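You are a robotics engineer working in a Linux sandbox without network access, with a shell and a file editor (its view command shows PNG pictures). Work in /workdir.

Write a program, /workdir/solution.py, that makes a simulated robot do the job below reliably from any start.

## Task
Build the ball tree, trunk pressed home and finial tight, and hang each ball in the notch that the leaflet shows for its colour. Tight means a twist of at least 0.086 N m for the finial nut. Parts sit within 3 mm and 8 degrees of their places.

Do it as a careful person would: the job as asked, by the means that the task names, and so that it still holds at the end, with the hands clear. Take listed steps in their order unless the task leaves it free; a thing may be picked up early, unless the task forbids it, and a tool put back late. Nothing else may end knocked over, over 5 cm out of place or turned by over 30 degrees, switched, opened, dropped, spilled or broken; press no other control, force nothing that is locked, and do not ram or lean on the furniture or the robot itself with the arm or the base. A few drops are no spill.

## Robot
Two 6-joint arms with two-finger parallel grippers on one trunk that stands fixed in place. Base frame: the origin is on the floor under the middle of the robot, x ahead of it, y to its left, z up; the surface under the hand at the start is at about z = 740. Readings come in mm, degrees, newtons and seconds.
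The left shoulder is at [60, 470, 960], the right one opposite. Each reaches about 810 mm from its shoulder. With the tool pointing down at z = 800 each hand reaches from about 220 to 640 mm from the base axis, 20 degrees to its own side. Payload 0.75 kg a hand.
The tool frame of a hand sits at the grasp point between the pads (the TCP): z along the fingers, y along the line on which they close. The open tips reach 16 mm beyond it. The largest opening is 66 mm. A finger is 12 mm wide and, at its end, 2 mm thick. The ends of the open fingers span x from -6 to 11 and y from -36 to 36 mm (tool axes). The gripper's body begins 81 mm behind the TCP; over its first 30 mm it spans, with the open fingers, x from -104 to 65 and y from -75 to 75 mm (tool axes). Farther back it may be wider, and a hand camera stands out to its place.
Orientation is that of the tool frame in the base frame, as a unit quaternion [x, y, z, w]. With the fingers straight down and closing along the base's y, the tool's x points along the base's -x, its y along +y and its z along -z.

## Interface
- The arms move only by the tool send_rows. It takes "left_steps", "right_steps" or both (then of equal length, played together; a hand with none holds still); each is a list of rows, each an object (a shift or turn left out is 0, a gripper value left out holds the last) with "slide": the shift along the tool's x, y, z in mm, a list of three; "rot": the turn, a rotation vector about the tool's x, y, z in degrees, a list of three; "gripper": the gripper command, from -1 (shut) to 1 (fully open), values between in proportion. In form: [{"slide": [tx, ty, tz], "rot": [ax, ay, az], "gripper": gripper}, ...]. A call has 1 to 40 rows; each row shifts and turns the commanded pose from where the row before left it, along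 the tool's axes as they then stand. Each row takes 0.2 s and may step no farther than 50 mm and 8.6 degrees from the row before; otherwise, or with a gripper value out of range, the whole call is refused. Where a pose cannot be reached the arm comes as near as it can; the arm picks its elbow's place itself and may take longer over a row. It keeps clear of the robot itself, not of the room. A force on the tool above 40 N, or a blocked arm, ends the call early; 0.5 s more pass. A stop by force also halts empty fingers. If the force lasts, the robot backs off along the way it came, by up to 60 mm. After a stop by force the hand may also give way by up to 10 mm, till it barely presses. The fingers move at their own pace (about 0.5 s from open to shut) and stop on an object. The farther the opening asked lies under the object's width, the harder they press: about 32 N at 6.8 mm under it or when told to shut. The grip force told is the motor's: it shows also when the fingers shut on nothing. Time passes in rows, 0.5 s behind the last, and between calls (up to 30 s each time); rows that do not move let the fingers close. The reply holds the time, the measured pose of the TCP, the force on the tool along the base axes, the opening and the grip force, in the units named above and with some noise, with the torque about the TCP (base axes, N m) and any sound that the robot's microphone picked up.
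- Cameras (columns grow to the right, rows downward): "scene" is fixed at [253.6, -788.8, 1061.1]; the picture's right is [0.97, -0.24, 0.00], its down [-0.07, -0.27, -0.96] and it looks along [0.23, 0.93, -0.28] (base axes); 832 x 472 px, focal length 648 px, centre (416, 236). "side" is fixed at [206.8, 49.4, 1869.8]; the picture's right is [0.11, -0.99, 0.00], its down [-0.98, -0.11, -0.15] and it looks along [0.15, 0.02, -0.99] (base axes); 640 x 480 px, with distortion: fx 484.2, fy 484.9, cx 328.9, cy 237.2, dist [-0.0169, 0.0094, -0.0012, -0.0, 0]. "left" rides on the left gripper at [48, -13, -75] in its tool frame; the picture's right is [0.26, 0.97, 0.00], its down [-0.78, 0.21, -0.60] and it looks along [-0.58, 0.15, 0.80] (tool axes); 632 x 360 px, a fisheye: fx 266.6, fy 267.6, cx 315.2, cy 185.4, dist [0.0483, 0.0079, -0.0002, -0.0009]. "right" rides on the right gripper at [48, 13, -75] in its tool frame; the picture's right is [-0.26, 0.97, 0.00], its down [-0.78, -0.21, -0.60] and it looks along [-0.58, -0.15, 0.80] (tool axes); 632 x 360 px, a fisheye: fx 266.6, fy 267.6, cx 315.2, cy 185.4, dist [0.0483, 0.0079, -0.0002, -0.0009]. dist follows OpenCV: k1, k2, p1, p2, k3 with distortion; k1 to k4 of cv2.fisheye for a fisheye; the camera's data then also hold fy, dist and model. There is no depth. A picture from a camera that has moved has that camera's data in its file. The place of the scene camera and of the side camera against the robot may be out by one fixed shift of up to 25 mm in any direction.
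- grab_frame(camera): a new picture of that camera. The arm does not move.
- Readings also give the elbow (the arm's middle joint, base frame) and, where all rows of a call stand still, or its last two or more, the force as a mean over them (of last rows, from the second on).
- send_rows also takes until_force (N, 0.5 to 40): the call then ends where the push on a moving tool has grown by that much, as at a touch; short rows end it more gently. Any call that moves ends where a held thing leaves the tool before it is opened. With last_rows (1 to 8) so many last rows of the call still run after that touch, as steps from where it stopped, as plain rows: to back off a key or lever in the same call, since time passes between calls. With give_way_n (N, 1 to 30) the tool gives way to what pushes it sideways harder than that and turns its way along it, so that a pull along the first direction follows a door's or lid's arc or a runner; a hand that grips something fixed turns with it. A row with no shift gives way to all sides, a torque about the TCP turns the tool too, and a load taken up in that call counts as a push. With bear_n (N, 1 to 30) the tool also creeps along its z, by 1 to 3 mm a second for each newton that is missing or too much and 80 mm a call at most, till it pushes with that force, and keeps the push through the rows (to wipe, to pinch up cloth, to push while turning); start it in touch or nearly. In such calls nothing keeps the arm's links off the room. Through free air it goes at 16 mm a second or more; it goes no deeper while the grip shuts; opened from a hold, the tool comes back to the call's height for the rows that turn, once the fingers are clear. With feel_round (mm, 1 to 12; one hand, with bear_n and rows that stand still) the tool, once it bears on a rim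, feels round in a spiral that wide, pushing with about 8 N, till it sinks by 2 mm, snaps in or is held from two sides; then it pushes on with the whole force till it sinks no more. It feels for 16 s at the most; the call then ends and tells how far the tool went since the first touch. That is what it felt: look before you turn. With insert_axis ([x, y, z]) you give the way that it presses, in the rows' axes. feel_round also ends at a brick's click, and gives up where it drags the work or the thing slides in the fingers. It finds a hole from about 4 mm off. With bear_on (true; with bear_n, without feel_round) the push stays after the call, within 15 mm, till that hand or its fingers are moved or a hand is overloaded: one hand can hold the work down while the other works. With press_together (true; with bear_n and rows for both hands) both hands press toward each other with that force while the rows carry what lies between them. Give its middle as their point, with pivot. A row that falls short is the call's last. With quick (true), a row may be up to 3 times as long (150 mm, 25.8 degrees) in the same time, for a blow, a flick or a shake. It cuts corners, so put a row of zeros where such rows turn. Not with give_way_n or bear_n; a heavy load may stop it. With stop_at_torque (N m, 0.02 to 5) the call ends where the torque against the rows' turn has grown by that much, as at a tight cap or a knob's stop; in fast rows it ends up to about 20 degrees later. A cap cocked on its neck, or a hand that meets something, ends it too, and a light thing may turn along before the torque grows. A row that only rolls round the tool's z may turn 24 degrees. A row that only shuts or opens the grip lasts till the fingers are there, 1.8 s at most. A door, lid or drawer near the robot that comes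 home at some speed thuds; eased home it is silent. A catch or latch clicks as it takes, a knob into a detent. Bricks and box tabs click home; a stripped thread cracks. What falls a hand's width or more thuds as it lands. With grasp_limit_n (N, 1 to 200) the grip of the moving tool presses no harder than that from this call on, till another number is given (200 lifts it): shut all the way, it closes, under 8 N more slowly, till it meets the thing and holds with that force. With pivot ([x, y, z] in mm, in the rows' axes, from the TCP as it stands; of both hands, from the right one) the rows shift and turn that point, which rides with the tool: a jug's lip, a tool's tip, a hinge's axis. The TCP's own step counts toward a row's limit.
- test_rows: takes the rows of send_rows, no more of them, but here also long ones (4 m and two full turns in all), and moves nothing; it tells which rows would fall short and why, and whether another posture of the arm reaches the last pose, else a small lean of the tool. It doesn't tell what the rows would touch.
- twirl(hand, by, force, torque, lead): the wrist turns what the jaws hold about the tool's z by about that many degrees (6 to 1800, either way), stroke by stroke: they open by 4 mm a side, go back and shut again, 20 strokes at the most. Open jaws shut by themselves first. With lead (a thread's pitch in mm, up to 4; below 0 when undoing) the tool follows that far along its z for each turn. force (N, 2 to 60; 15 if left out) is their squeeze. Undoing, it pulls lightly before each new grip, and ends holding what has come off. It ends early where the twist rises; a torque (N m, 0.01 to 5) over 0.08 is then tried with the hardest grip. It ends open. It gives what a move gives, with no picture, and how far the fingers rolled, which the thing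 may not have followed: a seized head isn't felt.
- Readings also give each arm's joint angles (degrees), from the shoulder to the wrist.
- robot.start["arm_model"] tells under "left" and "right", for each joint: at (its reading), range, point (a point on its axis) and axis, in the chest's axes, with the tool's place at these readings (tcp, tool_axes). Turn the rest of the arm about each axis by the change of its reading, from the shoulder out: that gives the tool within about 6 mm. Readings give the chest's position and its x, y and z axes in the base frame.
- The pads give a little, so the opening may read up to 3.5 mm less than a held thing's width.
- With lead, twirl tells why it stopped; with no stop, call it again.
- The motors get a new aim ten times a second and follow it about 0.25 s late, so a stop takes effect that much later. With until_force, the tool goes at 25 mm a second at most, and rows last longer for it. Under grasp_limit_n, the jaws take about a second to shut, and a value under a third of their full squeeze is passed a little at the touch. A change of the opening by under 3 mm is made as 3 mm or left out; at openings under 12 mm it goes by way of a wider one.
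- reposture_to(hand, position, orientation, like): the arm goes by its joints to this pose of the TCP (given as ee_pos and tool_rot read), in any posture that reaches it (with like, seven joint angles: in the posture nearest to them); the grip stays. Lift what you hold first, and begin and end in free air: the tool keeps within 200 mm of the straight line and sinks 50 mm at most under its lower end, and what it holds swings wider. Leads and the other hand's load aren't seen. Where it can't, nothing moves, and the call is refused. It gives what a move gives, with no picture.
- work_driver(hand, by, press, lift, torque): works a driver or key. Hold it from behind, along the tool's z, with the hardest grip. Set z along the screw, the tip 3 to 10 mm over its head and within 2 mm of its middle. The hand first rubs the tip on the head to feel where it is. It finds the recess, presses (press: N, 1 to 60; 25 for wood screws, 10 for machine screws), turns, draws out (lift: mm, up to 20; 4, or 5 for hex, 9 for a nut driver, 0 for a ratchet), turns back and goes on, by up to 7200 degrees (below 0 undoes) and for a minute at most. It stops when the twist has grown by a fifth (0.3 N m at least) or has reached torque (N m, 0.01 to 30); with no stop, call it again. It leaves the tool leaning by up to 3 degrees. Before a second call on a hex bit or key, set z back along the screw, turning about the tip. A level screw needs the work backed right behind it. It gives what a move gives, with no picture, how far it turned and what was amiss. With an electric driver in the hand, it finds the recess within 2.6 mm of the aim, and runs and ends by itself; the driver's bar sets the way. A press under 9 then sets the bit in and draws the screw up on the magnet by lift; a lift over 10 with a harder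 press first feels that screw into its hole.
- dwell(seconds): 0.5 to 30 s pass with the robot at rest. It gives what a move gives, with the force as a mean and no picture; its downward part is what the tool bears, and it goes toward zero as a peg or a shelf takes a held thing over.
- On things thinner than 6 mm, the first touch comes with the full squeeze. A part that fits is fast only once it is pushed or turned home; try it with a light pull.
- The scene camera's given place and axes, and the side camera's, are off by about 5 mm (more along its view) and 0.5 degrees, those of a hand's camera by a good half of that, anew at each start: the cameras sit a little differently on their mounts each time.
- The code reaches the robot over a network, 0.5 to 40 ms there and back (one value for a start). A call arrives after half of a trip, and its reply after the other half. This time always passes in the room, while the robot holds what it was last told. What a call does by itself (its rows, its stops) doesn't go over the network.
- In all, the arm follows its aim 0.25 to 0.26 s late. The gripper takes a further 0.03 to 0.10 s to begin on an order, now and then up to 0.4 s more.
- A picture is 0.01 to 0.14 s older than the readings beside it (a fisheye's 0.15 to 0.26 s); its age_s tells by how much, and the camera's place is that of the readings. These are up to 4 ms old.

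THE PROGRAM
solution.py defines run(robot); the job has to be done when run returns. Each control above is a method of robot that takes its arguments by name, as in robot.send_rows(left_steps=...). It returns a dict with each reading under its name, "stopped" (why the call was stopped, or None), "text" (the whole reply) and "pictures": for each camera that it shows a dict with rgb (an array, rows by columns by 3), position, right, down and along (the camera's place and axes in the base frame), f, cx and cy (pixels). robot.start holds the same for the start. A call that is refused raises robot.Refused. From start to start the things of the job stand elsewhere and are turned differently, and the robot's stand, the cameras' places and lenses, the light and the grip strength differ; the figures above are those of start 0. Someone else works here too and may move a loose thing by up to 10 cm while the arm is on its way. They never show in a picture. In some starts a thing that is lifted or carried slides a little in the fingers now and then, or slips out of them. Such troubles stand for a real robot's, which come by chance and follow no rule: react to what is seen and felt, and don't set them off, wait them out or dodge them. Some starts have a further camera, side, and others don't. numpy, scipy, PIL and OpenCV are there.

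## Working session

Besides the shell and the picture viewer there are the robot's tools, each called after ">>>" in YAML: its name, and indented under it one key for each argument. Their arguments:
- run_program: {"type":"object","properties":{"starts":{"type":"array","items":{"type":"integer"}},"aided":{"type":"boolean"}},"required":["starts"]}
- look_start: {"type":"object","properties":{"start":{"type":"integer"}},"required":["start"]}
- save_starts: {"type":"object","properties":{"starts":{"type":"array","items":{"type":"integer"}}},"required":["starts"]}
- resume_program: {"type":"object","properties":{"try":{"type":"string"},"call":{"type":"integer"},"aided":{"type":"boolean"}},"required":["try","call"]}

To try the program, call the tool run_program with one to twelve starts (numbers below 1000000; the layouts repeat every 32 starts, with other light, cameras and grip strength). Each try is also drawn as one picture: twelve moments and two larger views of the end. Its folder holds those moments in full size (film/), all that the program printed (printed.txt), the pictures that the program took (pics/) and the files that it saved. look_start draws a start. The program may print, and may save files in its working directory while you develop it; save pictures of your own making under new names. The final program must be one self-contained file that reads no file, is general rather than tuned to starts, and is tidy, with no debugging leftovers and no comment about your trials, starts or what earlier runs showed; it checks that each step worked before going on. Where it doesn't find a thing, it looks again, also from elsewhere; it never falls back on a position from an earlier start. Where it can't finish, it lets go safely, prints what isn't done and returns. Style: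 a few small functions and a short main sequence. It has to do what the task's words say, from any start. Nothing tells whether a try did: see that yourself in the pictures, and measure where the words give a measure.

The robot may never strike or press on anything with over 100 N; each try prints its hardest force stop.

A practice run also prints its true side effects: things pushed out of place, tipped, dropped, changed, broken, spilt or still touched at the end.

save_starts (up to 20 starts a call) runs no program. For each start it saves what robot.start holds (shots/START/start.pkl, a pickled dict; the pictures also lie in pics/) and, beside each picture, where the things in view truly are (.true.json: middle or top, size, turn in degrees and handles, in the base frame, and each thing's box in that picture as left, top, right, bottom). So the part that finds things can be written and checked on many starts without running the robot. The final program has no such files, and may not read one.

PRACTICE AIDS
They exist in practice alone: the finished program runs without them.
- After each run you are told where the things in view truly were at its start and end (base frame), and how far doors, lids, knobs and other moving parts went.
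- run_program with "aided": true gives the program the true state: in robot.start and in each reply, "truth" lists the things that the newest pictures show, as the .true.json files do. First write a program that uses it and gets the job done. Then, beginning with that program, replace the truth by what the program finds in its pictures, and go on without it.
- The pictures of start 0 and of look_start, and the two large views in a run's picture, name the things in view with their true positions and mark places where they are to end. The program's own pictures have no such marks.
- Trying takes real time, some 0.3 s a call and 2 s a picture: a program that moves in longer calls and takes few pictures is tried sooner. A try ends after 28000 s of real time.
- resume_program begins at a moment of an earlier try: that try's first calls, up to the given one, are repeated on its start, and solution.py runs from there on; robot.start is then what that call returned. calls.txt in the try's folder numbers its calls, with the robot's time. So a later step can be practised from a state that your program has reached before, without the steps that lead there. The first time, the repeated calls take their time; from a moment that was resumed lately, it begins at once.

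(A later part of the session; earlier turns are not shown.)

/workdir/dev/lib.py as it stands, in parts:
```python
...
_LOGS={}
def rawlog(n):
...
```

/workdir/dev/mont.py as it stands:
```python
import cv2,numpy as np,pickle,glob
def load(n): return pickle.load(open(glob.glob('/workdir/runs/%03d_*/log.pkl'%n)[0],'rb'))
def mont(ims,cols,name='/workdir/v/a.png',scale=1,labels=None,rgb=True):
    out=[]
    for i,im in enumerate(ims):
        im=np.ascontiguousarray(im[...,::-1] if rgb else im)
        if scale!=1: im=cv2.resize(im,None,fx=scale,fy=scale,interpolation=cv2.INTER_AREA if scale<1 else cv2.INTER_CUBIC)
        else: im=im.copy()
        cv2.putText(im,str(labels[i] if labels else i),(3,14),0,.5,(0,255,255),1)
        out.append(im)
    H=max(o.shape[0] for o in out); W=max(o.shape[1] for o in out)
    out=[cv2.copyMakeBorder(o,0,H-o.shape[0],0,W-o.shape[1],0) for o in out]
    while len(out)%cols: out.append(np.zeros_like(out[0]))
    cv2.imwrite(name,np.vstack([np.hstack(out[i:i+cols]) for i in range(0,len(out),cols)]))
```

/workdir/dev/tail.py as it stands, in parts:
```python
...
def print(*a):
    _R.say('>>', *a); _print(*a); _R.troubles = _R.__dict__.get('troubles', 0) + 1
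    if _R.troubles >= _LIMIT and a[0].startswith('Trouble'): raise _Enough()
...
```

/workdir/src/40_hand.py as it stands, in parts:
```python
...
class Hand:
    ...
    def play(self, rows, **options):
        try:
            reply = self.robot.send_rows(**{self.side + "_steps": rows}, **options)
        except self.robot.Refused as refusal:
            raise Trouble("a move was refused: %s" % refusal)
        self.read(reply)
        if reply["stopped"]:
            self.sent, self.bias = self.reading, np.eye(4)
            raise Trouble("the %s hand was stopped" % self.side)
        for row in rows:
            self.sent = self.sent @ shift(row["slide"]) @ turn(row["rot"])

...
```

```bash
cd /workdir; cat src/30_outlines.py src/45_calibrate.py src/90_job.py dev/tail.py
```

```text
# ---------------------------------------------------------------- outlines of the parts
# An outline is an array with a row for each point: place, tangent, outward direction and kind of edge.

WOOD, HOLE, BRASS, ANY, BY_FINGER = range(5)
BASE_HIGH, BOARD_HIGH, BLOCK_HIGH, HUB_HIGH, BEAD_HIGH = 28, 20, 26, 14, 32
TENON, COLLAR, SHANK_TOP, STUD_TOP = 20, 96, 186, 199
BALL, RING, RING_BORE, RING_UP, TAIL = 21, 15, 13.3, 40, 29
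BOARD_HOLES = np.array([[x, y, 0] for x in (-102, -34, 34, 102) for y in (-36, 36)])
NUT_PROFILE = [(12, 0), (13.5, 3), (13.5, 13), (12.3, 21), (7.5, 29), (.5, 35)]


def outline(points, tangent, outward, kind):
    shape = points.shape
    return np.c_[points, np.broadcast_to(tangent, shape), np.broadcast_to(outward, shape), np.full(shape[0], kind)]


def moved(rows, pose):
    return np.c_[placed(pose, rows[:, :3]), rows[:, 3:6] @ pose[:3, :3].T, rows[:, 6:9] @ pose[:3, :3].T, rows[:, 9]]


def segment(a, b, outward, kind, step):
    n = max(2, int(norm(b - a) / step))
    return outline(a + np.outer(np.arange(1, n + 1) / (n + 1), b - a), unit(b - a), outward, kind)


def circle(centre, radius, kind, n):
    out = spokes(n)
    return outline(centre + out * radius, np.cross(Z, out), -out if kind == HOLE else out, kind)


def square_hole(z, half):
    return np.concatenate([segment(Z * z + half * (a - b), Z * z + half * (a + b), -a, HOLE, 1.2)
                           for a, b in ((X, Y), (Y, X), (-X, Y), (-Y, X))])


def box(low, high, eye, step):
    corners = np.array([low, high], float)
    seen = np.array([eye < corners[0], eye > corners[1]])
    rows = [np.zeros((0, 10))]
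    for k, u, v in itertools.product(range(3), (0, 1), (0, 1)):
        i, j = (k + 1) % 3, (k + 2) % 3
        if seen[u, i] != seen[v, j]:
            ends, out = corners.copy(), np.zeros(3)
            ends[:, i], ends[:, j], out[i], out[j] = corners[u, i], corners[v, j], 2 * u - 1, 2 * v - 1
            rows.append(segment(*ends, out, WOOD, step))
    return np.concatenate(rows)


def lathe(profile, eye, kind=WOOD, n=48, step=2):
    """The silhouette of a convex turned shape; its profile lists (radius, height) from the bottom up."""
    rz = np.array([(0, profile[0][1]), *profile, (0, profile[-1][1])], float)
    normal = unit(np.diff(rz, axis=0)[:, ::-1] * [1, -1])
    out, rows = spokes(n), []
    seen = normal[:, :1] * (out @ eye - rz[:-1, :1]) + normal[:, 1:] * (eye[2] - rz[:-1, 1:]) > 0
    for i in range(1, len(rz) - 1):
        rim, mean = out[seen[i - 1] != seen[i]], normal[i - 1] + normal[i]
        rows.append(outline(rim * rz[i, 0] + Z * rz[i, 1], np.cross(Z, rim), rim * mean[0] + Z * mean[1], kind))
        c = (rz[i, 0] - normal[i, 1] * (eye[2] - rz[i, 1]) / (normal[i, 0] + 1e-9)) / (norm(eye[:2]) + 1e-9)
        for sign in (-1, 1) if abs(c) < 1 and i < len(rz) - 2 else ():
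            e = axis(about(Z, heading(eye) + sign * np.degrees(np.arccos(c))), 0)
            ends = np.outer(rz[i:i + 2, 0], e) + np.outer(rz[i:i + 2, 1], Z)
            rows.append(segment(*ends, e * normal[i, 0] + Z * normal[i, 1], kind, step))
    return np.concatenate(rows)


def sphere(centre, radius, eye, n=48):
    axes, k = frame(eye - centre, [.3, .9, .1]), min(radius / norm(eye - centre), .99)
    out, sight = placed(axes, spokes(n)), axis(axes, 2)
    return outline(centre + radius * (out * np.sqrt(1 - k * k) + sight * k), np.cross(sight, out), out, ANY)


def behind_sphere(points, centre, radius, eye):
    way = unit(points - eye)
    along = np.minimum(way @ (centre - eye), norm(points - eye))
    return norm(eye + way * along[:, None] - centre) < radius


def base_outline(eye):
    """Origin: the mouth of the socket."""
    return np.concatenate([lathe([(70, -24), (70, -3), (67, 0)], eye, n=96), square_hole(0, 7.2)])


def board_outline(eye):
    """Origin: the middle of the top."""
    return np.concatenate([box([-135, -66, -BOARD_HIGH], [135, 66, 0], eye, 6)]
                          + [circle(hole, 10.8, HOLE, 16) for hole in BOARD_HOLES])


def block_outline(eye):
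    """Origin: the middle of the top."""
    return box([-45, -45, -BLOCK_HIGH], [45, 45, 0], eye, 3)


def trunk_outline(eye):
    """Origin: the shoulder above the tenon."""
    collar, top = circle(Z * COLLAR, 12, ANY, 32), SHANK_TOP - 1.6
    rows = [lathe([(12, 0), (12, COLLAR)], eye, ANY, 32, 6), collar[collar[:, :2] @ eye[:2] > 144],
            lathe([(2.9, SHANK_TOP), (2.9, STUD_TOP)], eye, ANY, n=12)]
    for a, b in zip(spokes(4), np.roll(spokes(4), 1, 0)):
        if max(a @ eye, b @ eye) > 5:
            rows.append(segment(5 * (a + b) + Z * 135, 5 * (a + b) + Z * top, a + b, BY_FINGER, 3))
            rows.append(segment(5 * (a + b) + Z * COLLAR, 5 * (a + b) + Z * 135, a + b, ANY, 5))
        if a @ eye > 5:
            rows += [segment(half * (a - b) + Z * z, half * (a + b) + Z * z, Z, BY_FINGER, 1)
                     for half, z in ((5, top), (3.5, SHANK_TOP))]
    return np.concatenate(rows)


def arm_outline(eye):
    """Origin: the middle of the hub. The bar runs along x."""
    rows = [box([-13, -13, -7], [13, 13, 7], eye, 1.5), square_hole(7 * np.sign(eye[2]), 5.5)]
    for sign, (a, b) in itertools.product((-1, 1), ((20, 62), (78, 114), (130, 140))):
        piece = box([min(sign * a, sign * b), -3, -7], [max(sign * a, sign * b), 3, 5], eye, (b - a) / 9)
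        rows.append(piece[(abs(piece[:, 3]) > .5) | (abs(piece[:, 0]) > 139)])
    return np.concatenate(rows)


def bead_outline(eye):
    """Origin: the middle."""
    ball, top = sphere(0 * Z, 20.3, eye), BEAD_HIGH / 2 * np.sign(eye[2])
    face = [circle(Z * top, 12.5, WOOD, 32), square_hole(top, 5.5)] if abs(eye[2]) > 25 else []
    return np.concatenate([ball[abs(ball[:, 2]) < BEAD_HIGH / 2]] + face)


def nut_outline(eye):
    """Origin: the middle. The tip points along z."""
    return lathe([(r, z - 14) for r, z in NUT_PROFILE], eye)


def ring_outline(eye):
    """Origin: the middle of the ring, whose axis is x. The ball lies along -z."""
    out = np.roll(spokes(32), 1, axis=1)
    out = out[out[:, 2] > -.9]
    tangent, rows = np.cross(X, out), []
    across = unit(np.cross(tangent, out * RING - eye))
    for way in (across, -across):
        radius = np.where((way * out).sum(1) > 0, RING, RING_BORE)
        rows.append(outline(out * radius[:, None] + X * 2.2 * np.sign(way[:, :1]), tangent, way, BRASS))
    rows = np.concatenate(rows)
    return rows[~behind_sphere(rows[:, :3], -Z * RING_UP, BALL + 1, eye)]


def ball_outline(eye):
    return np.concatenate([ring_outline(eye), sphere(-Z * RING_UP, BALL, eye)])


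def fingertips_outline(_):
    """Origin: the TCP of the open hand."""
    rows = []
    for side in (-1, 1):
        a, b, c, d = np.array([[-1.55, 33, 17.4], [8.9, 33, 17.4], [-12.1, 35.7, -14.6], [15, 48.1, -14.6]]) * [1, side, 1]
        rows += [segment(a, c, Y * side + .3 * X, HOLE, 2.4), segment(b, d, -Y * side - X, HOLE, 2.6),
                 segment(a, b, -Z, HOLE, 1.3)]
    return np.concatenate(rows)


# ---------------------------------------------------------------- the errors of the readings

ERROR_SPREAD = np.r_[1, 1, 1, 3, 3, 3, [3] * 3, [3] * 3, [.3] * 3]


def fingertip_sighting(view):
    view = copy.copy(view)
    view.hidden = 0 * view.hidden
    return view, None, Fit([view], fingertips_outline, view.tool, [3, 3, 3, .3, .3, .3], (16, 12, 8, 5, 3, 2, 2))


def calibrate(sightings):
    """Adjusts the hands' errors and the things' places until all sightings (view, thing, fit) agree."""
    views = list(dict.fromkeys(view for view, _, _ in sightings))
    hands = list(dict.fromkeys(view.hand for view in views))
    guesses = {thing: thing.pose for _, thing, _ in sightings if thing}
    sightings = sightings + [fingertip_sighting(next(v for v in views if v.hand is hand)) for hand in hands]
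    edges = [[part[fit.good > .5][::2] for part in fit.edges] for _, _, fit in sightings]

    def misses(values):
        errors, moves = np.split(values, [15 * len(hands)])
        for hand, part in zip(hands, errors.reshape(-1, 15)):
            hand.errors = part * ERROR_SPREAD
        for thing, (x, y, z, yaw) in zip(guesses, moves.reshape(-1, 4)):
            level = thing.kind.level + z * (8 if thing.kind in BALL_KINDS else .2)
            middle = placed(guesses[thing], thing.kind.middle) * FLAT + [30 * x, 30 * y, TABLE + level]
            thing.pose = thing.kind.posed(middle, about(Z, 10 * yaw) @ put_at(guesses[thing], 0 * Z))
        for view in views + [view for view, thing, _ in sightings if not thing]:
            view.place()
        return [((view.project(placed(thing.pose if thing else view.tool, points)) - found) * normal).sum(1)
                / np.sqrt(len(points) + 1) for (view, thing, _), (points, normal, found) in zip(sightings, edges)]

    start = np.concatenate([hand.errors / ERROR_SPREAD for hand in hands] + [np.zeros(4 * len(guesses))])
    misses(least_squares(lambda v: np.r_[5 * np.concatenate(misses(v)), v], start, loss="soft_l1", max_nfev=12).x)


# ---------------------------------------------------------------- the job

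def take_in_place(scene, thing, grips):
    """Closes the left hand on a thing that stays where it is."""
    hand = scene.hands[0]
    costs = grip_costs(hand, thing.pose, grips, scene.room(aim=thing))
    if not np.isfinite(costs).any():
        raise Trouble("the hand cannot get at the %s" % thing.kind.name)
    take(scene, thing, hand, grips, grips.poses[costs.argmin()])
    return hand


def press_home(scene):
    """Presses the trunk plumb into its socket until it is heard to snap in, and a little more."""
    hand = take_in_place(scene, scene.base, PRESS_GRIPS)
    start, bias, home = at(hand.pose), hand.bias, 0
    for _ in range(40):
        if home < 3 and hand.force[2] < 33:
            hand.nudge(start * FLAT + (at(hand.pose) - 5) * Z)
            home += any(each.snapped for each in scene.hands)
    hand.ease(bias)
    hand.release(PRESS_GRIPS.opening)
    back_off(hand)
    if not home:
        raise Trouble("the trunk does not snap home")
    return True


def move_tree(scene, grips):
    """Moves the tree if there is a much better place for it."""
    base = scene.base

    def step():
        if not base.holder:
            examine(scene, base)
        places = stations(scene, grips)
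        if not base.holder:
            now = station_costs(scene, base.middle[None], heading(axis(base.pose, 0))[None])
            if now < places.costs.min() + 25:
                return True
        plan = plan_move(scene, base, places)
        if not plan:
            raise Trouble("there is no place for the tree")
        move_once(scene, base, plan)
        return not base.holder and (examine(scene, base) or True)

    persist(scene, step)


def screw_stroke(hand, nut, twists):
    """Turns the gripped nut on as far as the wrist goes, and notes the twists. Tells whether it is tight."""
    while hand.q[5] < JOINT_HIGH[5] - 25:
        hand.send([shift(-Z * 16 / 360) @ hand.command @ about(Z, 16)], learn=False)
        twists.append(-hand.twist)
        if len(twists) > 12 and np.mean(twists[-2:]) > np.median(twists[:-2]) + .135:
            return True
    return False


def tighten(scene, nut):
    """Screws the finial down stroke by stroke, with a slight push, until it holds well over the twist asked for."""
    hand, twists = take_in_place(scene, nut, NUT_TOP_GRIPS), []
    for _ in range(14):
        hand.grip(NUT_TOP_GRIPS.opening)
        hand.send([hand.command @ about(Z, (-150 - hand.q[5]) * k / 2) for k in (1, 2)], learn=False)
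        hand.trim(placed(nut.pose, Z * 8))
        hand.grip(0)
        if abs(hand.width - NUT_TOP_GRIPS.width + 1) > 4.5:
            raise Trouble("the fingers missed the finial")
        hand.send([shift(-Z * 3) @ hand.command], learn=False)
        tight = screw_stroke(hand, nut, twists)
        nut.local = put_at(nut.local, Z * max(NUT_LOOSE - len(twists) * 16 / 360, NUT_TIGHT))
        if tight:
            hand.grip(NUT_TOP_GRIPS.opening)
            back_off(hand)
            return True
    raise Trouble("the finial does not get tight")


def build_tree(scene):
    """Builds the tree as the leaflet shows. Returns its lower and its upper arm."""
    base, quarters = scene.base, np.arange(0, 360, 90)
    persist(scene, lambda: examine(scene, base) or True)
    bring(scene, scene.trunk, socket(base))
    persist(scene, lambda: press_home(scene))
    move_tree(scene, PRESS_GRIPS)
    lower = scene.loose(ARM)[0]
    bring(scene, lower, on_trunk(base, LOWER_ARM, HUB_HIGH / 2, about(Z, quarters[::2]), HUB_GRIPS))
    bring(scene, scene.loose(BEAD)[0], on_trunk(base, LOWER_BEAD, BEAD_HIGH / 2, about(Z, quarters), BEAD_GRIPS))
    upper = scene.loose(ARM)[0]
    bring(scene, upper, on_trunk(base, UPPER_ARM, HUB_HIGH / 2, about(Z, quarters[1::2]), HUB_GRIPS))
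    move_tree(scene, SHANK_TOP_GRIPS)
    bring(scene, scene.loose(BEAD)[0], on_trunk(base, UPPER_BEAD, BEAD_HIGH / 2, about(Z, quarters), BEAD_GRIPS))
    nut = scene.loose(NUT)[0]
    bring(scene, nut, on_stud(base))
    persist(scene, lambda: tighten(scene, nut))
    move_tree(scene, TREE_GRIPS)
    return lower, upper


def open_notches(scene, halves):
    """The innermost empty notch on each half of an arm, with the kind of ball that belongs there."""
    taken = [thing.seat[0] for thing in scene.things if thing.seat]
    empty = [[(kind, place) for kind, place in half if place not in taken] for half in halves]
    return [half[0] for half in empty if half]


def look_over(scene):
    """Looks over the finished tree, and examines any ball that does not show."""
    views = close_views(scene, placed(scene.base.pose, Z * LOWER_BEAD))
    for ball in scene.base.family:
        if ball.kind in BALL_KINDS and colour_share(views, ball.kind, ball.middle) < .25:
            examine(scene, ball)
    return True


def hang_balls(scene, lower, upper):
    """Hangs the balls as the leaflet shows. One that gives too much trouble is tried again after the others."""
    halves = [[(BALLS[inner], notch(arm, side, INNER)), (BALLS[outer], notch(arm, side, OUTER))]
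              for arm, inner, outer in ((lower, "red", "cream"), (upper, "blue", "yellow")) for side in (0, 180)]
    failures = collections.Counter()
    while free := open_notches(scene, halves):
        ball = min(scene.loose(*dict(free)), key=lambda ball: (failures[ball], BALL_KINDS.index(ball.kind)))
        if failures[ball] > 1:
            raise Trouble("the %s could not be hung" % ball.kind.name)
        try:
            bring(scene, ball, *[place for kind, place in free if kind is ball.kind])
        except Trouble:
            failures[ball] += 1
            persist(scene, lambda: empty_hands(scene))
            move_tree(scene, TREE_GRIPS)
        if not open_notches(scene, halves):
            persist(scene, lambda: look_over(scene))


def stand_down(scene):
    """Lets go of all things and takes the hands out of the way."""
    scene.stale = False
    with contextlib.suppress(Trouble):
        persist(scene, lambda: empty_hands(scene), 2)
    for hand in scene.hands:
        with contextlib.suppress(Trouble):
            if hand.load:
                let_go(hand, hand.load.pose)
            hand.park(scene.room())


def survey(robot):
    """Finds all things on the table, if need be from other sides."""
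    hands = [Hand(robot, side) for side in SHOULDER]
    for _ in range(3):
        try:
            return Scene(hands)
        except Trouble as trouble:
            print("Trouble: %s." % trouble)


def run(robot):
    scene = survey(robot)
    if not scene:
        return print("Nothing is done: not all parts were found.")
    try:
        hang_balls(scene, *build_tree(scene))
        print("The tree is built and all balls hang.")
    except Trouble as trouble:
        rest = [thing.kind.name for thing in scene.things if thing.kind not in SUPPORTS and thing.root is not scene.base]
        print("Not done: %s. Not on the tree: %s." % (trouble, ", ".join(rest) or "nothing"))
    stand_down(scene)


# ================================================================ practice harness
import os, pickle, time, traceback
np.set_printoptions(suppress=True, precision=1, linewidth=200)
class Logged:
    def __init__(s, robot):
        s._r = robot; s.start = robot.start; s.Refused = robot.Refused; s._f = open('log.pk', 'wb'); s.n = 0; s._w('start', {}, robot.start)
        s.truth = robot.start.get('truth'); s.out = open('out.txt', 'w'); s.t = 0; s.scene = None; s.cpu = time.process_time()
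    def _w(s, name, k, r):
        r = dict(r); r['pictures'] = {c: dict(p, rgb=cv2.imencode('.png', p['rgb'])[1]) for c, p in r['pictures'].items()}
        pickle.dump((name, k, r), s._f); s._f.flush()
    def note(s, **k): pickle.dump(('note', k, {}), s._f); s._f.flush()
    def say(s, *a): _print('[%d %ds]' % (s.n, s.t), *a, file=s.out, flush=True)
    def __getattr__(s, name):
        def call(**k):
            if name == 'grab_frame' and s.scene: s.note(state=_state(s.scene))
            r = getattr(s._r, name)(**k); s.n += 1; s._w(name, k, r); s.truth = r.get('truth') or s.truth; s.t = r.get('time', s.t)
            if r.get('stopped'): s.say('STOP', r['stopped'], r['left_contact_force'], r['right_contact_force'])
            for key in r:
                if 'sound' in key or 'heard' in key: s.say('SOUND', r[key])
            return r
        return call
_print = print
_LIMIT = 8
_RESUME = _EXPERIMENT = None
def print(*a):
    _R.say('>>', *a); _print(*a); _R.troubles = _R.__dict__.get('troubles', 0) + 1
    if _R.troubles >= _LIMIT and a[0].startswith('Trouble'): raise _Enough()
class _Enough(Exception): pass
def _state(sc):
    ix = lambda h: None if h is None else h.side if isinstance(h, Hand) else sc.things.index(h)
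    seat = lambda t: t.seat and (ix(t.seat[0].holder), t.seat[0].sites[t.seat[1]], t.seat[0].entry, t.seat[0].lead)
    return dict(things=[(t.kind.name, ix(t.holder), t.local.copy(), t.rest.copy()) for t in sc.things], seats=[seat(t) for t in sc.things], stale=sc.stale,
                order=[[ix(p) for p in t.parts] for t in sc.things],
                hands=[dict(errors=h.errors.copy(), tones=h.table_tones, sent=h.sent, bias=h.bias, snapped=h.snapped, parked=h.parked, grips=[k for k, v in globals().items() if v is h.grips and v is not None and k.isupper()]) for h in sc.hands])
def _show(p): return '%s x%.0f z(%.0f>%.0f)' % (at(p), heading(axis(p, 0)), heading(axis(p, 2)), angle(axis(p, 2), Z))
def _true(t):
    word = {'arm': 'notched', 'trunk': 'tree trunk'}.get(t.kind.name, t.kind.name)
    c = placed(t.pose, Z * {'base': -14, 'trunk': 90, 'finial': 3.5, 'board': -10, 'block': -13}.get(t.kind.name, -27 if t.kind in BALL_KINDS else 0))
    L = [u for u in _R.truth or [] if word in u['name']]
    if not L: return ''
    u = min(L, key=lambda u: norm(u['centre'] - c)); return 'true%+.0f%+.0f%+.0f y%d t%d' % (*(u['centre'] - c), u['yaw'], u['tilt'])
def _name(v): return next(k for k, w in globals().items() if w is v and k.isupper())
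_fits = []
_fit_init = Fit.__init__
def _fi(self, *a, **k): _fit_init(self, *a, **k); _fits.append(self); del _fits[:-200]
Fit.__init__ = _fi
def _wrap(name, after=None, before=None):
    f = globals()[name]
    def g(*a, **k):
        pre = before(*a, **k) if before else None
        r = f(*a, **k)
        if after: after(r, pre, *a, **k)
        return r
    globals()[name] = g
def _delta(a, b): return '%s %.1fdeg' % (at(b) - at(a), norm(turn_vector(inverse(a) @ b)))
def _pre_load(view, hand): _fits.clear(); return hand.load.local
_wrap('refit_load', lambda r, pre, view, hand: _R.say('   load', '%.2f max%.2f/%d' % (_fits[0].score, max(f.score for f in _fits), len(_fits)), _delta(pre, hand.load.local), 'w%.1f' % hand.width, _true(hand.load)), _pre_load)
def _pre_sight(views, t): _fits.clear(); return t.pose
_wrap('sight', lambda r, pre, views, t: _R.say('   sight', t.kind.name, ' '.join('%.2f/%.1f' % (f.match, f.seen) for f in _fits[:1] + _fits[1 + 7 * sum(p.kind is ARM for p in t.root.parts):]), _delta(pre, t.pose), '' if r else 'FAILED'), _pre_sight)
_wrap('fit_on_entry', lambda r, pre, views, t: _R.say('   entry %.2f' % r.score, placed(inverse(t.seat[0].site(t.seat[1])), at(r.pose))))
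_wrap('locate', lambda r, pre, kind, views, *a: _R.scene and _R.say('   locate', kind.name, '%.2f' % r.score, _show(r.pose)))
_wrap('examine', lambda r, pre, sc, t: _R.say('  examined', t.kind.name, _true(t)))
def _lean(p): return angle(axis(p, 2), -Z)
def _plan(sc, t, p):
    end = p.places.site(p.site) @ p.turn
    return '%s %s %s cost%.0f lean%.0f>%.0f to %s %s' % (t.kind.name, p.hand.side, _name(p.grips), p.cost, _lean(t.pose @ p.grip), _lean(end @ p.grip), p.places.holder.kind.name if p.places.holder else 'table', _show(end))
_wrap('pick', lambda r, pre, sc, t, p: _R.say('  picked', _true(t)), lambda sc, t, p: _R.say(' PICK', _plan(sc, t, p)))
_wrap('put', None, lambda sc, t, p: _R.say(' PUT', _plan(sc, t, p)))
_creep = Hand.creep
def _sk(self, start, goal, pace, point=0 * Z):
    n = _R.n; r = _creep(self, start, goal, pace, point); _R.say('   creep', placed(self.pose, point) - goal, 'n%d' % (_R.n - n), self.force, 'STUCK' if r > .7 else ''); return r
Hand.creep = _sk
_wrap('goes_in', lambda r, pre, p, t: r or _R.say('   CAUGHT', _true(t), _true(_R.scene.trunk)))
def _aim(r, pre, sc, t, p): _R.say('   aimed %.2f/%d' % (_fits[-1].score, _fits[-1].good.sum()), lead_points(p)[1] - pre[0], 'yaw%.1f' % turn_vector(_fits[-1].pose @ inverse(pre[1]))[2], _yaws(sc))
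def _yaws(sc):
    o = []
    for a in [sc.trunk] + [a for a in sc.base.parts if a.kind is ARM]:
        T = [t for t in _R.truth or [] if ('notched' if a.kind is ARM else 'trunk') in t['name'] and (a.kind is TRUNK or abs(t['centre'][2] - at(a.pose)[2]) < 10)]
        o.append('%+.0f' % ((heading(axis(a.pose, 0)) - T[0]['yaw'] + 45) % 90 - 45) if T else '-')
    return 'dy ' + ' '.join(o)
_wrap('aim', _aim, lambda sc, t, p: (lead_points(p)[1], p.places.holder.pose))
_wrap('believed', lambda r, pre, v, t, f: t.kind in BALL_KINDS and _R.say('   share %.2f' % colour_share(v, t.kind, placed(f.pose, t.kind.middle))))
_wrap('find_again', lambda r, pre, v, t, a: _R.say('   found' if r else '   NOT FOUND', t.kind.name, _delta(pre, t.pose), _true(t)), lambda v, t, a: t.pose)
_wrap('move_aside', lambda r, pre, sc, o: r and _R.say('MOVED ASIDE'))
_wrap('look_again', None, lambda sc: _R.say('LOOK AGAIN'))
_wrap('screw_stroke', lambda r, pre, h, n, tw: _R.say('   twists', len(tw), ' '.join('%d' % (100 * x) for x in tw[pre:]), h.force, _true(n)), lambda h, n, tw: len(tw))
for _n in ('bring', 'press_home', 'move_tree', 'tighten', 'put_back', 'stand_down'):
    _wrap(_n, None, lambda sc, *a, _n=_n: _R.say(_n.upper(), a[0].kind.name if a and isinstance(a[0], Thing) else '', 'cpu%d' % (time.process_time() - _R.cpu)))
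_places = []
_places_init = Places.__init__
def _pi(self, *a, **k):
    _places_init(self, *a, **k)
    if self.keeps: _places.append(self)
Places.__init__ = _pi
_KINDS = {k.name: k for k in [BASE, BOARD, BLOCK, TRUNK] + PARTS}
def _restore(sc, st, goals=()):
    T = sc.things; H = {h.side: h for h in sc.hands}; sc.stale = st.get('stale', False); sc.troubled = False
    if not T: T += [Thing(_KINDS[k], loc) for k, _, loc, _ in st['things']]
    for x in T + sc.hands: x.parts = []
    for i, (t, (_, ho, loc, rest)) in enumerate(zip(T, st['things'])):
        t.holder = None if ho is None else H[ho] if isinstance(ho, str) else T[ho]; t.local, t.rest, t.seat = loc, rest, None
        if t.holder: t.holder.parts.append(t)
        s = st.get('seats', [None] * len(T))[i]
        if s:
            same = [g for g in list(goals) + _places[::-1] if g.holder is T[s[0]] and np.allclose(g.sites[0], s[1])]
            t.seat = (same[0] if same else Places(T[s[0]], s[1], np.eye(4), s[2], [], lead=s[3])), 0
    for h, d in zip(sc.hands, st['hands']):
        h.errors, h.table_tones, h.grips = d['errors'], d['tones'], globals().get(d['grips'][0]) if d['grips'] else None
        h.sent, h.bias, h.snapped, h.parked = d.get('sent', d.get('command')), d.get('bias', np.eye(4)), d.get('snapped', False), d['parked']
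    sc.base, sc.board, sc.block, sc.trunk = [[t for t in T if t.kind is k][0] for k in (BASE, BOARD, BLOCK, TRUNK)]
def _notes():
    out = []; n = 0
    with open('/workdir/runs/%03d_start%d/log.pk' % _RESUME[:2], 'rb') as f:
        while True:
            try: name, k, r = pickle.load(f)
            except Exception: return out
            if name == 'note': n = k.get('offset', n); out.append(dict(k, n=n))
            elif name != 'start': n += 1
_top = dict(k=0, depth=0, notes=[], until=-1)
def _toplevel(name):
    f = globals()[name]
    def g(sc, *a, **kw):
        if _top['depth']: return f(sc, *a, **kw)
        _top['k'] += 1; k = _top['k']; goals = [x for x in a if isinstance(x, Places)]
        if k < _top['until']:
            st = next(n for n in _top['notes'] if n.get('end') == k); _restore(sc, st['state'], goals); _R.note(end=k, state=st['state']); return st.get('result')
        if k == _top['until']: _restore(sc, _top['check'], goals)
        _top['depth'] += 1
        try: r = f(sc, *a, **kw)
        finally: _top['depth'] -= 1
        _R.note(end=k, state=_state(sc), result=r if isinstance(r, bool) else None); return r
    globals()[name] = g
_persist = persist
def persist(sc, step, *a, **k):
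    def logged(): _R.note(check=_top['k'], state=_state(sc)); return step()
    return _persist(sc, logged, *a, **k)
for _n in ('bring', 'move_tree', 'persist'): _toplevel(_n)
_scene_init = Scene.__init__
def _si(self, hands):
    if _RESUME:
        N = _top['notes'] = _notes(); first = next(n for n in N if 'top' in n); self.hands, self.things, self.top, self.walls = hands, [], first['top'], first['walls']
        _restore(self, first['state']); _R.n = _RESUME[2]; _R.note(offset=_R.n)
        last = [n for n in N if 'state' in n and n['n'] <= _R.n and ('check' in n or _EXPERIMENT)][-1]
        if _EXPERIMENT: _R.scene = self; _R.note(top=self.top, walls=self.walls); _restore(self, last['state']); _EXPERIMENT(self); raise _Enough()
        assert last['n'] == _R.n, last['n']
        _top['until'], _top['check'] = last['check'], last['state']
    else: _scene_init(self, hands)
    _R.scene = self; _R.note(top=self.top, walls=self.walls, state=_state(self))
    _R.say('SCENE', *[h.errors for h in hands])
Scene.__init__ = _si
_run = run
def run(robot):
    global _R
    _R = Logged(robot)
    try: _run(_R)
    except _Enough: pass
    except Exception: _R.say('CRASH', traceback.format_exc()[-900:]); raise
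    finally: _R.say('END cpu%d' % (time.process_time() - _R.cpu))
```

```bash
cd /workdir; cat src/20_camera.py; cat dev/ed.py dev/inhand.py; cat dev/dry2.py; ls runs | tail -20; ls -la /tmp/*.pk
```

```text
# ---------------------------------------------------------------- pictures

CHANNELS = np.array([[1 / 3, 1 / 3, 1 / 3], [1, 0, -1], [-.5, 1, -.5]], np.float32)


def sample(image, uv, outside=0):
    flat = uv.reshape(-1, 2).astype(np.float32)
    padded = np.concatenate([flat, np.zeros((256 - len(flat) % 256, 2), np.float32)]).reshape(-1, 256, 2)
    found = cv2.remap(image, padded, None, cv2.INTER_LINEAR, borderMode=cv2.BORDER_CONSTANT, borderValue=outside)
    return found.reshape(padded.size // 2, -1)[:len(flat)].reshape(uv.shape[:-1] + image.shape[2:])


class View:
    """A picture from a hand's fisheye camera, with the joint readings at which it was taken."""

    def __init__(self, picture, hand):
        self.focal = np.array([picture["f"], picture["fy"]])
        self.centre = np.array([picture["cx"], picture["cy"]])
        self.bend = np.r_[np.array(picture["dist"])[::-1], 1]
        self.hand, self.q, self.rgb = hand, hand.q, picture["rgb"]
        self.place()

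    def smoothed(self):
        return cv2.GaussianBlur(self.rgb.astype(np.float32), (0, 0), .6)

    @cached_property
    def channels(self):
        """The light, redness, greenness and likeness to brass of each pixel."""
        return np.dstack([self.smoothed() @ CHANNELS.T, self.colour("brass", .8)])

    @property
    def tones(self):
        """The log warmth, green and light of each pixel."""
        return np.log(self.smoothed() + 5) @ CHANNELS[[1, 2, 0]].T

    @cached_property
    def hidden(self):
        """A mask of what is large, dark and grey: the fingers and the robot's trunk."""
        warm, green, light = np.moveaxis(cv2.GaussianBlur(self.tones, (0, 0), 1) - self.hand.table_tones, 2, 0)
        dark = ((light < -.4) & (abs(warm - .33) < .22) & (abs(green) < .1) | (light < -1.7)).astype(np.uint8)
        _, label, stats, _ = cv2.connectedComponentsWithStats(cv2.morphologyEx(dark, cv2.MORPH_OPEN, np.ones((3, 3))))
        return cv2.dilate(((stats[label, 4] > 1500) & (label > 0)).astype(np.float32), np.ones((5, 5)))

    @cached_property
    def masks(self):
        """A mask for each colour. Tones count from the table's, to undo any cast."""
        warm, green, light = np.moveaxis(self.tones - self.hand.table_tones, 2, 0)
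        masks = {"table": (abs(warm) < .17) & (abs(green) < .045),
                 "wood": (abs(warm - .93) < .24) & (abs(green - .05) < .07) & (light > -.7),
                 "green": (green > .13 + .15 * warm ** 2) & (light < .15),
                 "brass": np.clip((green - .035) / .1, 0, 1) * (warm > .55),
                 "red": (green < -.08) & (warm > .6),
                 "blue": (warm < -.2) | (warm < .4) & (green < -.055),
                 "yellow": (warm > 1.25) & (green > .24),
                 "cream": (warm > np.where(light > .4, .33, .47)) & (warm < .77) & (abs(green - .06) < .06) & (light > -.15)}
        return {name: (255 * mask).astype(np.uint8) for name, mask in masks.items()}

    def colour(self, name, blur=.1):
        return cv2.GaussianBlur(self.masks[name] / np.float32(255), (0, 0), blur)

    def place(self):
        self.tool = self.hand.true_pose(self.q)
        self.camera = self.tool @ self.hand.true_lens()
        self.eye = at(self.camera)

    def project(self, points):
        local = (points - self.eye) @ self.camera[:3, :3]
        r = norm(local[..., :2]) + 1e-9
        t = np.minimum(np.arctan2(r, local[..., 2]), 1.6)
        return local[..., :2] * (t * np.polyval(self.bend, t * t) / r)[..., None] * self.focal + self.centre
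import sys,re; sys.path.insert(0,'/workdir/dev')
from edit import sub
def cut(f,a,b,new):
    p='/workdir/src/'+f; s=open(p).read(); i=s.index(a); j=s.index(b,i) if b else len(s); open(p,'w').write(s[:i]+new+s[j:])
def rep(f,a,b):
    p='/workdir/src/'+f; s=open(p).read(); assert s.count(a)==1,(f,a,s.count(a)); open(p,'w').write(s.replace(a,b))
"""collects all in-hand views of some runs"""
import sys; sys.path.insert(0,'/workdir/dev')
from lib import *
import lib
def inhand(n):
    L=rawlog(n); rb=Stub(); rb.start=L[0][2]; i=0; last=L[0][2]; st=None; out=[]
    for name,k,r in L[1:]:
        if name=='note':
            if 'state' in k: st=k['state']
            continue
        i+=1
        if name!='grab_frame': last=r if 'left_ee_pos' in r else last; continue
        if st and any(t[1]==k['camera'] for t in st['things']): out.append(dict(n=n,call=i,st=st,last={a:b for a,b in last.items() if a not in('pictures','truth','text')},cam=k['camera'],pic=r['pictures'][k['camera']],truth=r.get('truth')))
    lib._LOGS.clear(); return out
def build(d):
    rb=Stub(); rb.start=d['last']; h=Hand(rb,d['cam']); s=d['st']['hands'][d['cam']=='right']; h.errors=s['errors']; h.table_tones=s['tones']; h.grips=globals()[s['grips'][0]]
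    T=[Thing(KINDS[k],loc) for k,_,loc,_ in d['st']['things']]
    for t,(_,ho,_,rest) in zip(T,d['st']['things']):
        t.rest=rest
        if ho is not None and ho not in SHOULDER or ho==d['cam']: t.holder=h if ho==d['cam'] else T[ho]; t.holder.parts.append(t)
    pic=dict(d['pic']); pic['rgb']=cv2.imdecode(pic['rgb'],1); return h,View(pic,h)
def miss(d,t):
    c=placed(t.pose,Z*{'base':-14,'trunk':90,'finial':3.5}.get(t.kind.name,-27 if t.kind in BALL_KINDS else 0))
    U=[u for u in d['truth'] if {'arm':'notched','trunk':'tree trunk'}.get(t.kind.name,t.kind.name) in u['name']]
    if not U: return np.zeros(3)*np.nan,np.nan
    u=min(U,key=lambda u:norm(u['centre']-c)); return u['centre']-c,u['tilt']-t.tilt
if __name__=='__main__':
    out=[]
    for n in eval(sys.argv[1]): out+=inhand(n)
    pickle.dump(out,open(sys.argv[2],'wb')); print(len(out))
import sys; sys.path.insert(0,'/workdir/dev')
from dry import *
PL=[]; BAD=[]
def apply(t,p,log,G=()):
    pick=t.pose@p.grip; t.give_to(None); t.pose=p.places.site(p.site)@p.turn
    if t.kind in BALL_KINDS and p.places.keeps: t.pose=p.places.site(p.site)
    kind='' if p.places in G else 'H' if p.places.holder else 'T' if t.tilt<45 else 'L'
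    log.append('%s%d>%d%s'%(p.hand.side[0],lean(pick),lean(t.pose@p.grip),kind))
    if p.places.keeps: t.give_to(p.places.holder); t.seat=p.places,p.site
    else: t.seat=None
def aside(sc,others,log):
    for o in others:
        o.rest=o.pose; p=next_move(sc,o,[])
        if p: log.append('['+o.kind.name[:3]); apply(o,p,log); log[-2:]=[log[-2]+log[-1]+']']; return True
def do(sc,t,goal,log):
    for k in range(6):
        G=goal()
        if t.kind is not BASE and not t.holder and not on_its_tail(t) and aside(sc,filter(on_its_tail,neighbours(sc,t,4)),log): continue
        t.rest=t.pose; p=next_move(sc,t,G) if t.kind is not BASE else cheapest_plan(sc,t,G)
        if not p:
            log.append('N')
            if t.kind is not BASE and aside(sc,neighbours(sc,t,150),log): continue
            log.append('NOPLAN'); BAD.append(1); t.kind is BASE or why(sc,t); PL.append(plot(sc,None)); return None
        apply(t,p,log,G)
        if p.places in G: return p
    log.append('CYCLE'); BAD.append(1); PL.append(plot(sc,None))
def job(s,seed=0):
    sc=fake(s,seed); out=[]; L=sc.hands[0]; t0=time.time(); BAD.clear(); sc.trunk.seat=socket(sc.block),0
    def step(name,t,goal):
        log=[]; p=do(sc,t,goal,log)
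        if len(log)>1 or not p or 'V' in sys.argv: out.append(name+':'+','.join(log))
        return p
    def cost(): return station_costs(sc,sc.base.middle[None],np.array([heading(axis(sc.base.pose,0))]))[0,0]
    of=lambda k:sorted([t for t in sc.things if t.kind is k],key=lambda t:norm(t.middle-sc.base.middle))
    def mv(g):
        c=cost(); best=stations(sc,g).costs.min()
        if c>best+25: step('mv',sc.base,lambda:[stations(sc,g)])
    step('tr',sc.trunk,lambda:[socket(sc.base)]); mv(PRESS_GRIPS)
    A,B=of(ARM),of(BEAD)
    step('a',A[0],lambda:[on_trunk(sc.base,LOWER_ARM,7,about(Z,[0,180]),HUB_GRIPS)])
    step('b',B[0],lambda:[on_trunk(sc.base,LOWER_BEAD,16,about(Z,range(0,360,90)),BEAD_GRIPS)])
    step('a',A[1],lambda:[on_trunk(sc.base,UPPER_ARM,7,about(Z,[90,270]),HUB_GRIPS)])
    mv(SHANK_TOP_GRIPS)
    step('b',B[1],lambda:[on_trunk(sc.base,UPPER_BEAD,16,about(Z,range(0,360,90)),BEAD_GRIPS)])
    step('n',of(NUT)[0],lambda:[on_stud(sc.base)])
    if not np.isfinite(grip_costs(L,of(NUT)[0].pose,NUT_TOP_GRIPS,sc.room(aim=of(NUT)[0]))).any(): out.append('NOTIGHT')
    mv(TREE_GRIPS)
    out.append('@%d,%d c%d'%(*sc.base.middle[:2],cost()))
    for col,arm,r in () if BAD or 'T' in sys.argv else (('red',A[0],70),('blue',A[1],70),('cream',A[0],122),('yellow',A[1],122)):
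        free=[notch(arm,side,r) for side in (0,180)]
        for t in of(BALLS[col]):
            p=step(col[0].upper()+('_' if t.tilt>45 else ''),t,lambda:free)
            if p: free.remove(p.places)
    print(s,'BAD' if BAD else '',' '.join(out),'%.0fs'%(time.time()-t0),flush=True)
if __name__=='__main__':
    for s in eval(sys.argv[1]): job(s,int(os.environ.get('SEED',0)))
    if PL: mont(PL[:6],2,scale=.6,rgb=False)
033_start0
033_start1
033_start12
033_start13
033_start17
033_start2
033_start23
033_start25
033_start3
033_start31
033_start5
033_start7
034_start0
034_start1
034_start13
034_start17
034_start2
034_start23
034_start3
034_start5
-rw-r--r-- 1 agent agent   1260001 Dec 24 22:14 /tmp/col.pk
-rw-r--r-- 1 agent agent  68819697 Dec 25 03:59 /tmp/ex34.pk
-rw-r--r-- 1 agent agent 206462775 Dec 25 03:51 /tmp/ih34.pk
-rw-r--r-- 1 agent agent    452976 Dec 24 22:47 /tmp/ims0.pk
-rw-r--r-- 1 agent agent    352811 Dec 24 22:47 /tmp/ims1.pk
-rw-r--r-- 1 agent agent  26095051 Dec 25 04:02 /tmp/merits.pk
-rw-r--r-- 1 agent agent   1255674 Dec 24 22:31 /tmp/obs0.pk
-rw-r--r-- 1 agent agent   1293961 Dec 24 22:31 /tmp/obs1.pk
-rw-r--r-- 1 agent agent     50562 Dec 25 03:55 /tmp/res.pk
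```

```bash
cd /workdir; cat > /tmp/q.py <<'E'
import sys; sys.path.insert(0,'/workdir/dev')
from lib import *
import lib,re,collections
C=collections.Counter()
for s in (0,3,17):
    L=rawlog((34,s))
    for name,k,r in L:
        if name=='send_rows':
            t=r['text'].split('\n')[0]
            C[re.sub(r'[-\d.]+','#',t)[:260]]+=1
    lib._LOGS.clear()
for t,n in C.most_common(12): print(n,t)
E
python /tmp/q.py
```

```text
3784 time: #
```

```bash
cd /workdir; cat > /tmp/q.py <<'E'
import sys; sys.path.insert(0,'/workdir/dev')
from lib import *
import lib,re,collections
C=collections.Counter()
for s in (0,3,17):
    L=rawlog((34,s))
    for name,k,r in L:
        if name=='send_rows':
            for t in r['text'].split('\n'):
                if not re.match('(left_|right_|time|chest)',t): C[re.sub(r'[-\d.]+','#',t)[:200]]+=1
    print(sorted(r.keys())) if s==0 else 0
    lib._LOGS.clear()
for t,n in C.most_common(14): print(n,t)
E
python /tmp/q.py
```

```text
['pictures', 'stopped', 'taken', 'text', 'truth']
3407 left joints allow a turn about the tool's z of: [#, #]
377 right joints allow a turn about the tool's z of: [#, #]
222 stops so far: #, the hardest at # N
7 left hand out of reach, approached as far as the arm can: row # (row #: the arm is stretched; short by # mm and # degrees)
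7 stopped in row # (left hand): the force on the tool passed its limit at # N (the readings are from after the stop); the commanded pose is now the measured one
6 left hand out of reach, approached as far as the arm can: row # (row #: joint # at its end (# is at the shoulder); short by # mm and # degrees)
4 stopped in row # (left hand): the held thing left the tool; the commanded pose is now the measured one
3 heard: snap
3 the left upper arm leant on something, up to # N
3 hardest press of base, trunk or arm so far: # N
3 stops so far: #
3 stopped in row # (left hand): the arm was blocked (upper arm on something outside); the commanded pose is now the measured one
1 heard: thud
1 left hand out of reach, approached as far as the arm can: row # (row #: the arm would meet the robot's body; short by # mm and # degrees)
```

```bash
cd /workdir; cat > /tmp/q.py <<'E'
import sys; sys.path.insert(0,'/workdir/dev')
from lib import *
import lib,re,collections
for s in (0,3,17):
    L=rawlog((34,s)); i=0
    for name,k,r in L[1:]:
        if name=='note': continue
        i+=1
        if name=='send_rows' and ('upper arm' in r['text'] or 'out of reach' in r['text']):
            print(s,i,len(k['left_steps']),[t[:150] for t in r['text'].split('\n') if 'upper' in t or 'out of' in t][:1],np.round(r['left_joint angles']),np.round(r['left_elbow']),np.round(r['left_ee_pos']))
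    lib._LOGS.clear()
E
python /tmp/q.py | cut -c1-330
```

```text
3 1620 40 ['left hand out of reach, approached as far as the arm can: row 14 (row 14: the arm is stretched; short by 16.0 mm and 3.0 degrees)'] [ -29.  -25.    0.   41.  -24.   82. -148.] [  -4.  435. 1257.] [ 187.  632. 1524.]
3 1621 4 ['left hand out of reach, approached as far as the arm can: row 1 (row 1: the arm is stretched; short by 28.0 mm and 5.0 degrees)'] [ -28.  -25.    0.   40.  -25.   82. -148.] [  -4.  436. 1257.] [ 187.  632. 1524.]
3 1622 40 ['left hand out of reach, approached as far as the arm can: row 1 (row 1: the arm is stretched; short by 45.0 mm and 8.0 degrees)'] [ -28.  -25.    0.   40.  -26.   82. -147.] [  -5.  436. 1257.] [ 184.  631. 1525.]
3 1623 8 ['left hand out of reach, approached as far as the arm can: row 5 (row 5: the arm is stretched; short by 6.0 mm and 1.0 degrees)'] [ -55.   -5.    0.   16.    3.   99. -147.] [  78.  496. 1264.] [ 226.  690. 1491.]
3 1626 40 ['left hand out of reach, approached as far as the arm can: row 3 (row 3: the arm is stretched; short by 45.0 mm and 7.0 degrees)'] [ -42.  -23.    0.   37.  -10.   85. -150.] [  12.  427. 1259.] [ 183.  631. 1521.]
3 1630 40 ['left hand out of reach, approached as far as the arm can: row 5 (row 5: the arm is stretched; short by 35.0 mm and 5.0 degrees)'] [ -55.  -20.    0.   16.    3.   94. -157.] [  34.  432. 1262.] [ 144.  571. 1564.]
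3 1631 5 ['left hand out of reach, approached as far as the arm can: row 2 (row 2: the arm is stretched; short by 18.0 mm and 3.0 degrees)'] [ -56.  -18.    0.   15.    3.   94. -156.] [  41.  443. 1264.] [ 155.  589. 1557.]
3 1634 40 ['left hand out of reach, approached as far as the arm can: row 6 (row 6: joint 6 at its end (1 is at the shoulder); short by 47.0 mm and 9.0 degrees)'] [ -43.  -69.    0.   71.    1.   57. -175.] [-130.  294. 1122.] [   2.  413. 1527.]
3 1635 40 ['left hand out of reach, approached as far as the arm can: row 26 (row 26: joint 2 at its end (1 is at the shoulder); short by 6.0 mm and 4.0 degrees)'] [  10. -104.    0.  125.  -16.   73.  -83.] [-241.  524.  946.] [  66.  521. 1212.]
3 1636 12 ['left hand out of reach, approached as far as the arm can: row 1 (row 1: joint 2 at its end (1 is at the shoulder); short by 17.0 mm and 3.0 degrees)'] [  11. -104.    0.  126.  -16.   73.  -82.] [-240.  526.  945.] [  67.  523. 1211.]
3 1637 40 ['left hand out of reach, approached as far as the arm can: row 1 (row 1: joint 2 at its end (1 is at the shoulder); short by 35.0 mm and 8.0 degrees)'] [  11. -104.    0.  126.  -16.   73.  -82.] [-240.  526.  945.] [  67.  523. 1210.]
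3 1638 40 ['left hand out of reach, approached as far as the arm can: row 1 (row 1: joint 2 at its end (1 is at the shoulder); short by 3.0 mm and 4.0 degrees)'] [  12. -104.    0.  126.  -17.   72.  -85.] [-239.  531.  945.] [  71.  523. 1211.]
3 1640 40 ['left hand out of reach, approached as far as the arm can: row 2 (row 2: joint 2 at its end (1 is at the shoulder); short by 8.0 mm and 2.0 degrees)'] [  31. -104.    0.  133.  -44.   54.  -60.] [-203.  626.  946.] [ 116.  567. 1254.]
3 1641 11 ['the left upper arm leant on something, up to 49 N'] [ 48. -94.   0. 142. -72.  77. -44.] [-143.  695.  997.] [ 191.  602. 1186.]
3 1642 38 ['the left upper arm leant on something, up to 46 N'] [ 48. -94.   0. 138. -70.  85. -37.] [-143.  695.  998.] [ 175.  622. 1182.]
3 1643 40 ['the left upper arm leant on something, up to 47 N'] [ 48. -94.   0. 135. -76.  82. -43.] [-143.  695.  999.] [ 169.  635. 1212.]
17 1374 13 ["left hand out of reach, approached as far as the arm can: row 12 (row 12: the arm would meet the robot's body; short by 0.0 mm and 5.0 degrees)"] [ 72.  49.   0.  96. -67.  99. -39.] [ 143.  217. 1110.] [344. 187. 844.]
```

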